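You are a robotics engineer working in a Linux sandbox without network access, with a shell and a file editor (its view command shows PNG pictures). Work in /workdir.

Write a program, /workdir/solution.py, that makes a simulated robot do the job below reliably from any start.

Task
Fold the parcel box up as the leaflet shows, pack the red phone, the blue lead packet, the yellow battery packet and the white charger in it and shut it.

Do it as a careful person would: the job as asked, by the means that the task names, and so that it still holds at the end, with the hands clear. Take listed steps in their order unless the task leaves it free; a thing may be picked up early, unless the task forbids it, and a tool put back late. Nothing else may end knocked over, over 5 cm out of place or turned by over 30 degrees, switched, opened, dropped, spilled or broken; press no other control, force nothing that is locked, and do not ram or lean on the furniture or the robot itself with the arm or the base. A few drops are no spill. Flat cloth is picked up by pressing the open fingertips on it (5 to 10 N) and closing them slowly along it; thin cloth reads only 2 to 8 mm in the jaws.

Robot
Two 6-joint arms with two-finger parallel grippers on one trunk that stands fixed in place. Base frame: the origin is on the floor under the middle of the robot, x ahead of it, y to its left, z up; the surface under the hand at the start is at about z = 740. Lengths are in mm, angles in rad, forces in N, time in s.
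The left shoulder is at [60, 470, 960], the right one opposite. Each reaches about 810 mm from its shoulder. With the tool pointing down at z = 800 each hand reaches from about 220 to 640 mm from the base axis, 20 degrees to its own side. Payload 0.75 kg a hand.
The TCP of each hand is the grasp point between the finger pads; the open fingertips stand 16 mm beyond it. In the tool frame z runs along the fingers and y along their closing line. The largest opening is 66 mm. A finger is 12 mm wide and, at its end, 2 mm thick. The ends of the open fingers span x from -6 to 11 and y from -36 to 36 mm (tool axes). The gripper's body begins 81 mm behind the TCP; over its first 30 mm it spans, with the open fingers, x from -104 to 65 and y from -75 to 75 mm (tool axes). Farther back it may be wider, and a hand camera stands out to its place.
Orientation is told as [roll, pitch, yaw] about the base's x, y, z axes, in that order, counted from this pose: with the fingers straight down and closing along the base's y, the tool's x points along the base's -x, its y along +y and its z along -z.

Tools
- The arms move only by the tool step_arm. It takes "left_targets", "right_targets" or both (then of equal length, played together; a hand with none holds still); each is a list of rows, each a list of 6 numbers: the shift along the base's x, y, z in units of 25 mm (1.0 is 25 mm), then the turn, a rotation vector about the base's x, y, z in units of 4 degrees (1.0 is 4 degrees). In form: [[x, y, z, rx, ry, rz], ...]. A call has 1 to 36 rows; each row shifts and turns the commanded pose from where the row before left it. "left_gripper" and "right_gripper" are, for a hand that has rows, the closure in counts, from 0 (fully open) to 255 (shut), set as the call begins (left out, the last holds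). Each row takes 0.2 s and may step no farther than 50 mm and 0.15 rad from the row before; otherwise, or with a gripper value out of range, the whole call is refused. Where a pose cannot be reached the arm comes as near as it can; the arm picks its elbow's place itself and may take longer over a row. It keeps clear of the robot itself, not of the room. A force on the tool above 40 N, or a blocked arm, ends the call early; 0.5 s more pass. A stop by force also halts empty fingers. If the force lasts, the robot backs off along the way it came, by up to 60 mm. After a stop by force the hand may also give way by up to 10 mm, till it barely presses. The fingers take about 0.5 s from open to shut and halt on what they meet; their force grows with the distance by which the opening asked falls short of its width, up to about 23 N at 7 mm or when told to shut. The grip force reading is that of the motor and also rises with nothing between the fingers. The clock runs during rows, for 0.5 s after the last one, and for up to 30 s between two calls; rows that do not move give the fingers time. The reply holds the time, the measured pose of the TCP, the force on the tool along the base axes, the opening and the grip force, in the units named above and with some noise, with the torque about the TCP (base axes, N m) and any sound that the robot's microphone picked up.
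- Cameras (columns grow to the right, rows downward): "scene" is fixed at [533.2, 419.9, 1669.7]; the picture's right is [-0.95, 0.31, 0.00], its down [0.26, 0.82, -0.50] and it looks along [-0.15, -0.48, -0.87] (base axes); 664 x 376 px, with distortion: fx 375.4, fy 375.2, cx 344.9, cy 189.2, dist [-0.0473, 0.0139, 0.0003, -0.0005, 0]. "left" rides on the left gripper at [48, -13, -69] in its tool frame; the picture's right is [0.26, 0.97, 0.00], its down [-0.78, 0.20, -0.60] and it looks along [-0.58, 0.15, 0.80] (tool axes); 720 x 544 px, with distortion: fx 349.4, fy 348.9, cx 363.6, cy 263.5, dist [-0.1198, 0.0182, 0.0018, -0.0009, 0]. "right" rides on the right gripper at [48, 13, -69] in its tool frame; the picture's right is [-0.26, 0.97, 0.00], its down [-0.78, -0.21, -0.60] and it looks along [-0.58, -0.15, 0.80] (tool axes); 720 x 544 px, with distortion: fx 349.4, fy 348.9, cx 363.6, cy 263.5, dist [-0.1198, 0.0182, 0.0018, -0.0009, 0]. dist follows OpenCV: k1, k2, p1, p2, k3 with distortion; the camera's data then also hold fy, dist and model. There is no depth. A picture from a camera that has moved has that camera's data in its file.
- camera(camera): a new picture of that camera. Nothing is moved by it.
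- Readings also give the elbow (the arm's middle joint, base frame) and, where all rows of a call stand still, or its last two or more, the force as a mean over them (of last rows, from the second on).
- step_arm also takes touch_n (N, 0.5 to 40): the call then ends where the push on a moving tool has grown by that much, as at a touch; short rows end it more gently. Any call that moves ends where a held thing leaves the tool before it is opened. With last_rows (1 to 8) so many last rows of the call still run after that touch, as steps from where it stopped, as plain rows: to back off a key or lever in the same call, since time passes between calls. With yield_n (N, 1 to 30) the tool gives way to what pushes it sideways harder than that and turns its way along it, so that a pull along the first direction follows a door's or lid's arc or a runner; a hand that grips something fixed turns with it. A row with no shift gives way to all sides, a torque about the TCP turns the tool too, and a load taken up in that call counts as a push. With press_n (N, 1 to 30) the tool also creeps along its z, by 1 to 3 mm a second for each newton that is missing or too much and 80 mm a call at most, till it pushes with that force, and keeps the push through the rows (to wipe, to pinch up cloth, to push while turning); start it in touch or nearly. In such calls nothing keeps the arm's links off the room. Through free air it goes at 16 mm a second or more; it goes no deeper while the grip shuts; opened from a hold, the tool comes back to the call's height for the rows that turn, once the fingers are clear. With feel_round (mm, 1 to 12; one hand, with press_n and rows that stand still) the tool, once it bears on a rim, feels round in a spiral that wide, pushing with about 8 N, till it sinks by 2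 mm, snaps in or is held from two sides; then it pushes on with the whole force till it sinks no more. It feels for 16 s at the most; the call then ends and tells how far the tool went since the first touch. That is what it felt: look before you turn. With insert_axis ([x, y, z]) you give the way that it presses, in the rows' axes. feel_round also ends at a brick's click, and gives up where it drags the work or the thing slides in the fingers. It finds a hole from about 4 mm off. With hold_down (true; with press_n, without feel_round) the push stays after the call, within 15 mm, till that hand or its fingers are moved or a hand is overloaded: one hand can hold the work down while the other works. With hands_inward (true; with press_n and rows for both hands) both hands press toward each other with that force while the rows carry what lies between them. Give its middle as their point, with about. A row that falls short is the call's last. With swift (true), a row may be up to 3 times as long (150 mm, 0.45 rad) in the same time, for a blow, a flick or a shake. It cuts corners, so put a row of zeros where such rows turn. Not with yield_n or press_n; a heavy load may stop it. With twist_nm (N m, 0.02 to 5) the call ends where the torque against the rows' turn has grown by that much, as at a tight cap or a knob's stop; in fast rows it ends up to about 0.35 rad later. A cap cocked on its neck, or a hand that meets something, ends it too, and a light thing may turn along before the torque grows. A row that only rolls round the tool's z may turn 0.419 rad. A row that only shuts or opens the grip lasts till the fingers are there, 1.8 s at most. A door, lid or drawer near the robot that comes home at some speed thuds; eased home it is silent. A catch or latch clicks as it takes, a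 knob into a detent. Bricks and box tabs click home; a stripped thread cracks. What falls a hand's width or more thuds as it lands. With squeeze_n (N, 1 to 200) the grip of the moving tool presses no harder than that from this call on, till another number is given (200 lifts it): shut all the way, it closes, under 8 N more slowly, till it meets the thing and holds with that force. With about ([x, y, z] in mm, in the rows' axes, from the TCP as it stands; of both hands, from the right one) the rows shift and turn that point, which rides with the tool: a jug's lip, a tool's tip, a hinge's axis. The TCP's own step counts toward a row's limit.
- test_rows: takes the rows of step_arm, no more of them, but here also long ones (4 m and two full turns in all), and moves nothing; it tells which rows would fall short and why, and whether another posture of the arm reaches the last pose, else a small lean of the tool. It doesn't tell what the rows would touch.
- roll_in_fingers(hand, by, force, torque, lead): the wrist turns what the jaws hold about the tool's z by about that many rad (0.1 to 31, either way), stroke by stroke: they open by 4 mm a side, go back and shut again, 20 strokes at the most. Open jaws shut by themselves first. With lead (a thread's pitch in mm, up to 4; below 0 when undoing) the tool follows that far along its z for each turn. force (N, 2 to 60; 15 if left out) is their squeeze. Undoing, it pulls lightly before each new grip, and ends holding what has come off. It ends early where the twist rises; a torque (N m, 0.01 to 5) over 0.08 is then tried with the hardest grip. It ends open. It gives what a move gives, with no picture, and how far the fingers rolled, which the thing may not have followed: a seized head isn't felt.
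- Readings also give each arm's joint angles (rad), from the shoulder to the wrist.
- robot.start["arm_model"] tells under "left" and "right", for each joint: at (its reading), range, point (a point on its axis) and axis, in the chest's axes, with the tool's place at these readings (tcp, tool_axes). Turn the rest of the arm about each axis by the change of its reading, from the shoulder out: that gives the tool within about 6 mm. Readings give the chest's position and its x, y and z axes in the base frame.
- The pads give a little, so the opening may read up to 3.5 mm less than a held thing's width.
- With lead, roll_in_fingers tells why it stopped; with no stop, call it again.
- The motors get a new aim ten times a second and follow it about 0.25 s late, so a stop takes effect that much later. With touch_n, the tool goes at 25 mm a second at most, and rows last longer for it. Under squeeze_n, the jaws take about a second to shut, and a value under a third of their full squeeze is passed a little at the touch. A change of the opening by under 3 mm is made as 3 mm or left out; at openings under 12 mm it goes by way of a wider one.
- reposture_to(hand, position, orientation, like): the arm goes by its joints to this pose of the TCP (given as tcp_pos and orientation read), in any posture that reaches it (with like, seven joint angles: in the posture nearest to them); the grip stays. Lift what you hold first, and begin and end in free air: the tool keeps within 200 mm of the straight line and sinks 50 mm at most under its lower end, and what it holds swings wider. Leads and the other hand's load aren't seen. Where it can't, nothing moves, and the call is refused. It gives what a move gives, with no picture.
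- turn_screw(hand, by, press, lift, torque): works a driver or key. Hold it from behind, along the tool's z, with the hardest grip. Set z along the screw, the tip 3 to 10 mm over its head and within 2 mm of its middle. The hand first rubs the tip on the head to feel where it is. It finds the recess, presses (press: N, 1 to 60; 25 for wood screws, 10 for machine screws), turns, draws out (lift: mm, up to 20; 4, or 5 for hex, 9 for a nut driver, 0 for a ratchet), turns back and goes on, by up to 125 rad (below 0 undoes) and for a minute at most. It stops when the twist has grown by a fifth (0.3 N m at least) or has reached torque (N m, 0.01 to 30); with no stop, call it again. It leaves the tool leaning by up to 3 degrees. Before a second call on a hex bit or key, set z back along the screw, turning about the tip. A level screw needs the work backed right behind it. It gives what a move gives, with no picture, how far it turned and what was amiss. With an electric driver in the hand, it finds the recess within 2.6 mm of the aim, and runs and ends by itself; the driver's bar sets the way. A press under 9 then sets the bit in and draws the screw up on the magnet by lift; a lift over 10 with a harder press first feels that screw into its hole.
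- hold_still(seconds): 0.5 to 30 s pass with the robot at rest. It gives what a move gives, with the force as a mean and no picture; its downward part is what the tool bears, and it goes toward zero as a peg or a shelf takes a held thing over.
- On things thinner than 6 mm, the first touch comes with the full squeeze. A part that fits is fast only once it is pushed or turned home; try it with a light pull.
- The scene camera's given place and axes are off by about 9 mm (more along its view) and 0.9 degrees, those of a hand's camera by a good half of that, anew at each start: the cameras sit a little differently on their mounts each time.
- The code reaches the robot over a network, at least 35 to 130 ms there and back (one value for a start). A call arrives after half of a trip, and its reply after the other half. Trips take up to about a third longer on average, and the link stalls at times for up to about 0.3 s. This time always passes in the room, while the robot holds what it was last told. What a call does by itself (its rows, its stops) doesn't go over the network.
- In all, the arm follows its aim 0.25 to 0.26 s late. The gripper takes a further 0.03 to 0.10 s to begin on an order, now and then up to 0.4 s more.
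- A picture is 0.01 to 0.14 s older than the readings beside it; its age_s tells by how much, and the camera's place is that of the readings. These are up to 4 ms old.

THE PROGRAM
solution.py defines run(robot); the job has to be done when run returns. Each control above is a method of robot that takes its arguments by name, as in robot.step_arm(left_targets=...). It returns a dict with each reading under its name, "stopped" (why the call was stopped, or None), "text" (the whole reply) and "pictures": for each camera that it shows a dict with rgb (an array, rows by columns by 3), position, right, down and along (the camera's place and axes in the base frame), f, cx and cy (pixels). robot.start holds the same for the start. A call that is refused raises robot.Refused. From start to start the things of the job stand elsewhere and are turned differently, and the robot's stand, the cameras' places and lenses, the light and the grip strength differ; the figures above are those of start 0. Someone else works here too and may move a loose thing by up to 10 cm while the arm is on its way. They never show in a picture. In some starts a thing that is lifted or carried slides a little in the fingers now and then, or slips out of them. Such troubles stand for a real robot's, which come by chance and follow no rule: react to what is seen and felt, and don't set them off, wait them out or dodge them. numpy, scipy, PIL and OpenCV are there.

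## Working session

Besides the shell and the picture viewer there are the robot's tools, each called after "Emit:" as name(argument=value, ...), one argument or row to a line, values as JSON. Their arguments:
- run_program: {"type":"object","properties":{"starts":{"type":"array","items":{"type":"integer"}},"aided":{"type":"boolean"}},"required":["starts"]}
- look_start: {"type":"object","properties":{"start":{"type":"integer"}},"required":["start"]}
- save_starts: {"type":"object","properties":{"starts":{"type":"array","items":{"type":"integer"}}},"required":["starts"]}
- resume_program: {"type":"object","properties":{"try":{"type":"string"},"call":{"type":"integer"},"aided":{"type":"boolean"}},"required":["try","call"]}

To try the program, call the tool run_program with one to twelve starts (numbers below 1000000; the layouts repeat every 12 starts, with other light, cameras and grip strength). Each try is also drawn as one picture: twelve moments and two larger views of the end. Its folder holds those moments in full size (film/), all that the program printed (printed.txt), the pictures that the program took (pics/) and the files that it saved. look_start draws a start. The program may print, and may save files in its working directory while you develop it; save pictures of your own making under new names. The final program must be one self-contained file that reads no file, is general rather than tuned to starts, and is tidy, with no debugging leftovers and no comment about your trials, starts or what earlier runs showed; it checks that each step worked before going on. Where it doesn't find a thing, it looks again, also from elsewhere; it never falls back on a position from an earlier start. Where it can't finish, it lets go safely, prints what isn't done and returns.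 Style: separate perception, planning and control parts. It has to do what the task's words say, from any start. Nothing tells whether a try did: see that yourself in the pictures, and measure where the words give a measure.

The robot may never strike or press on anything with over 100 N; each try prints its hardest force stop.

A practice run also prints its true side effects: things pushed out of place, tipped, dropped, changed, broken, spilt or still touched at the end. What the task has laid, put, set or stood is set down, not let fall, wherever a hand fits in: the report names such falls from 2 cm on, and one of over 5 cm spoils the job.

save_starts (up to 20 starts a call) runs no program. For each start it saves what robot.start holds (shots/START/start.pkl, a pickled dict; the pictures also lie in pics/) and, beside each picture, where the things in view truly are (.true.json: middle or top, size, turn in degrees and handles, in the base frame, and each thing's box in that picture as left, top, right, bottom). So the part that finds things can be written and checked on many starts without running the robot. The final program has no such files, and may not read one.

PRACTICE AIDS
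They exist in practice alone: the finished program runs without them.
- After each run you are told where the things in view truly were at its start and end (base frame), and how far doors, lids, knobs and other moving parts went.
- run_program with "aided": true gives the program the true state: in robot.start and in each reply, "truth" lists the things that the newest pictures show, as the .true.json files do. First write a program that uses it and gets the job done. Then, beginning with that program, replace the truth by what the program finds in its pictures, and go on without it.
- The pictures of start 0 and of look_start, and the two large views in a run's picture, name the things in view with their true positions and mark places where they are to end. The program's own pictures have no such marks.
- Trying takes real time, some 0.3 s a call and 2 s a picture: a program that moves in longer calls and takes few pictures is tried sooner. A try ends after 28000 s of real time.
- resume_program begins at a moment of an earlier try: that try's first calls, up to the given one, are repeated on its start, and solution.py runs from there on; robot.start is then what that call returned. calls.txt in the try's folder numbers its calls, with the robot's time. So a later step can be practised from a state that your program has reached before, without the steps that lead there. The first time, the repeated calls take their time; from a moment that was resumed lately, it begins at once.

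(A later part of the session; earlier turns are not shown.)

```bash
cd /workdir; ls; ls dev dev/w; cat solution.py; wc dev/*.py
```

```text
dev
pics
runs
shots
solution.py
start0
w
dev:
__pycache__
cam.py
clear.py
ctl.py
dry.py
flatfit.py
kin.py
sheet.py
import sys; sys.path.insert(0,'/workdir/dev')
from ctl import *
def run(robot):
    g=Rig(robot,('044_start7',342)); h='left'; r='right'
    try:
        boxpose(g,r); g.st.update(bp=np.array([408,121,740.]),yaw=178)
        RP=lambda al,F=0:W(g,lidpt(90,90-al,114),tool(-90,49-(30-al)*.3),(9,0,0),(0,0,-F))
        LP=lambda al,ph,o=1.3:W(g,flappt(al,ph,23,o),tool(90,62),(3,0,0))
        g.line(r,[RP(38),RP(30)]); g.say('30',r); g.look(h)
        g.line(h,[LP(30,58,14)],free=True); g.look(h)
        g.line(h,[LP(30,58),LP(29,80),LP(27,100),LP(25,115)],step=4); g.say('flap',h)
        g.play({h:g.qpath(h,[LP(a,115) for a in (22,19,16,14)],step=20),r:g.qpath(r,[RP(a) for a in (22,19,16,14)],step=30,turn=9)}); g.say('in',h); g.look(h)
        g.line(h,[LP(14,100,4),LP(14,90,40)]); g.say('off',h)
        g.line(r,[RP(8),RP(3),RP(0),RP(-1,6)]+[RP(-1,6)]*15,step=5); g.say('shut',r)
        rise(g,r,60); g.say('free',r); robot.hold_still(seconds=10); g.done(); g.look(h); g.say('end',r); g.look('scene')
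    finally: g.save()
   21    47  1127 dev/cam.py
   23    59  1122 dev/clear.py
  415  1455 27131 dev/ctl.py
   17   135  1491 dev/dry.py
   58   149  3825 dev/flatfit.py
   45   133  2232 dev/kin.py
   12    61   957 dev/sheet.py
  591  2039 37885 totalls: cannot access 'dev/w': No such file or directory
```

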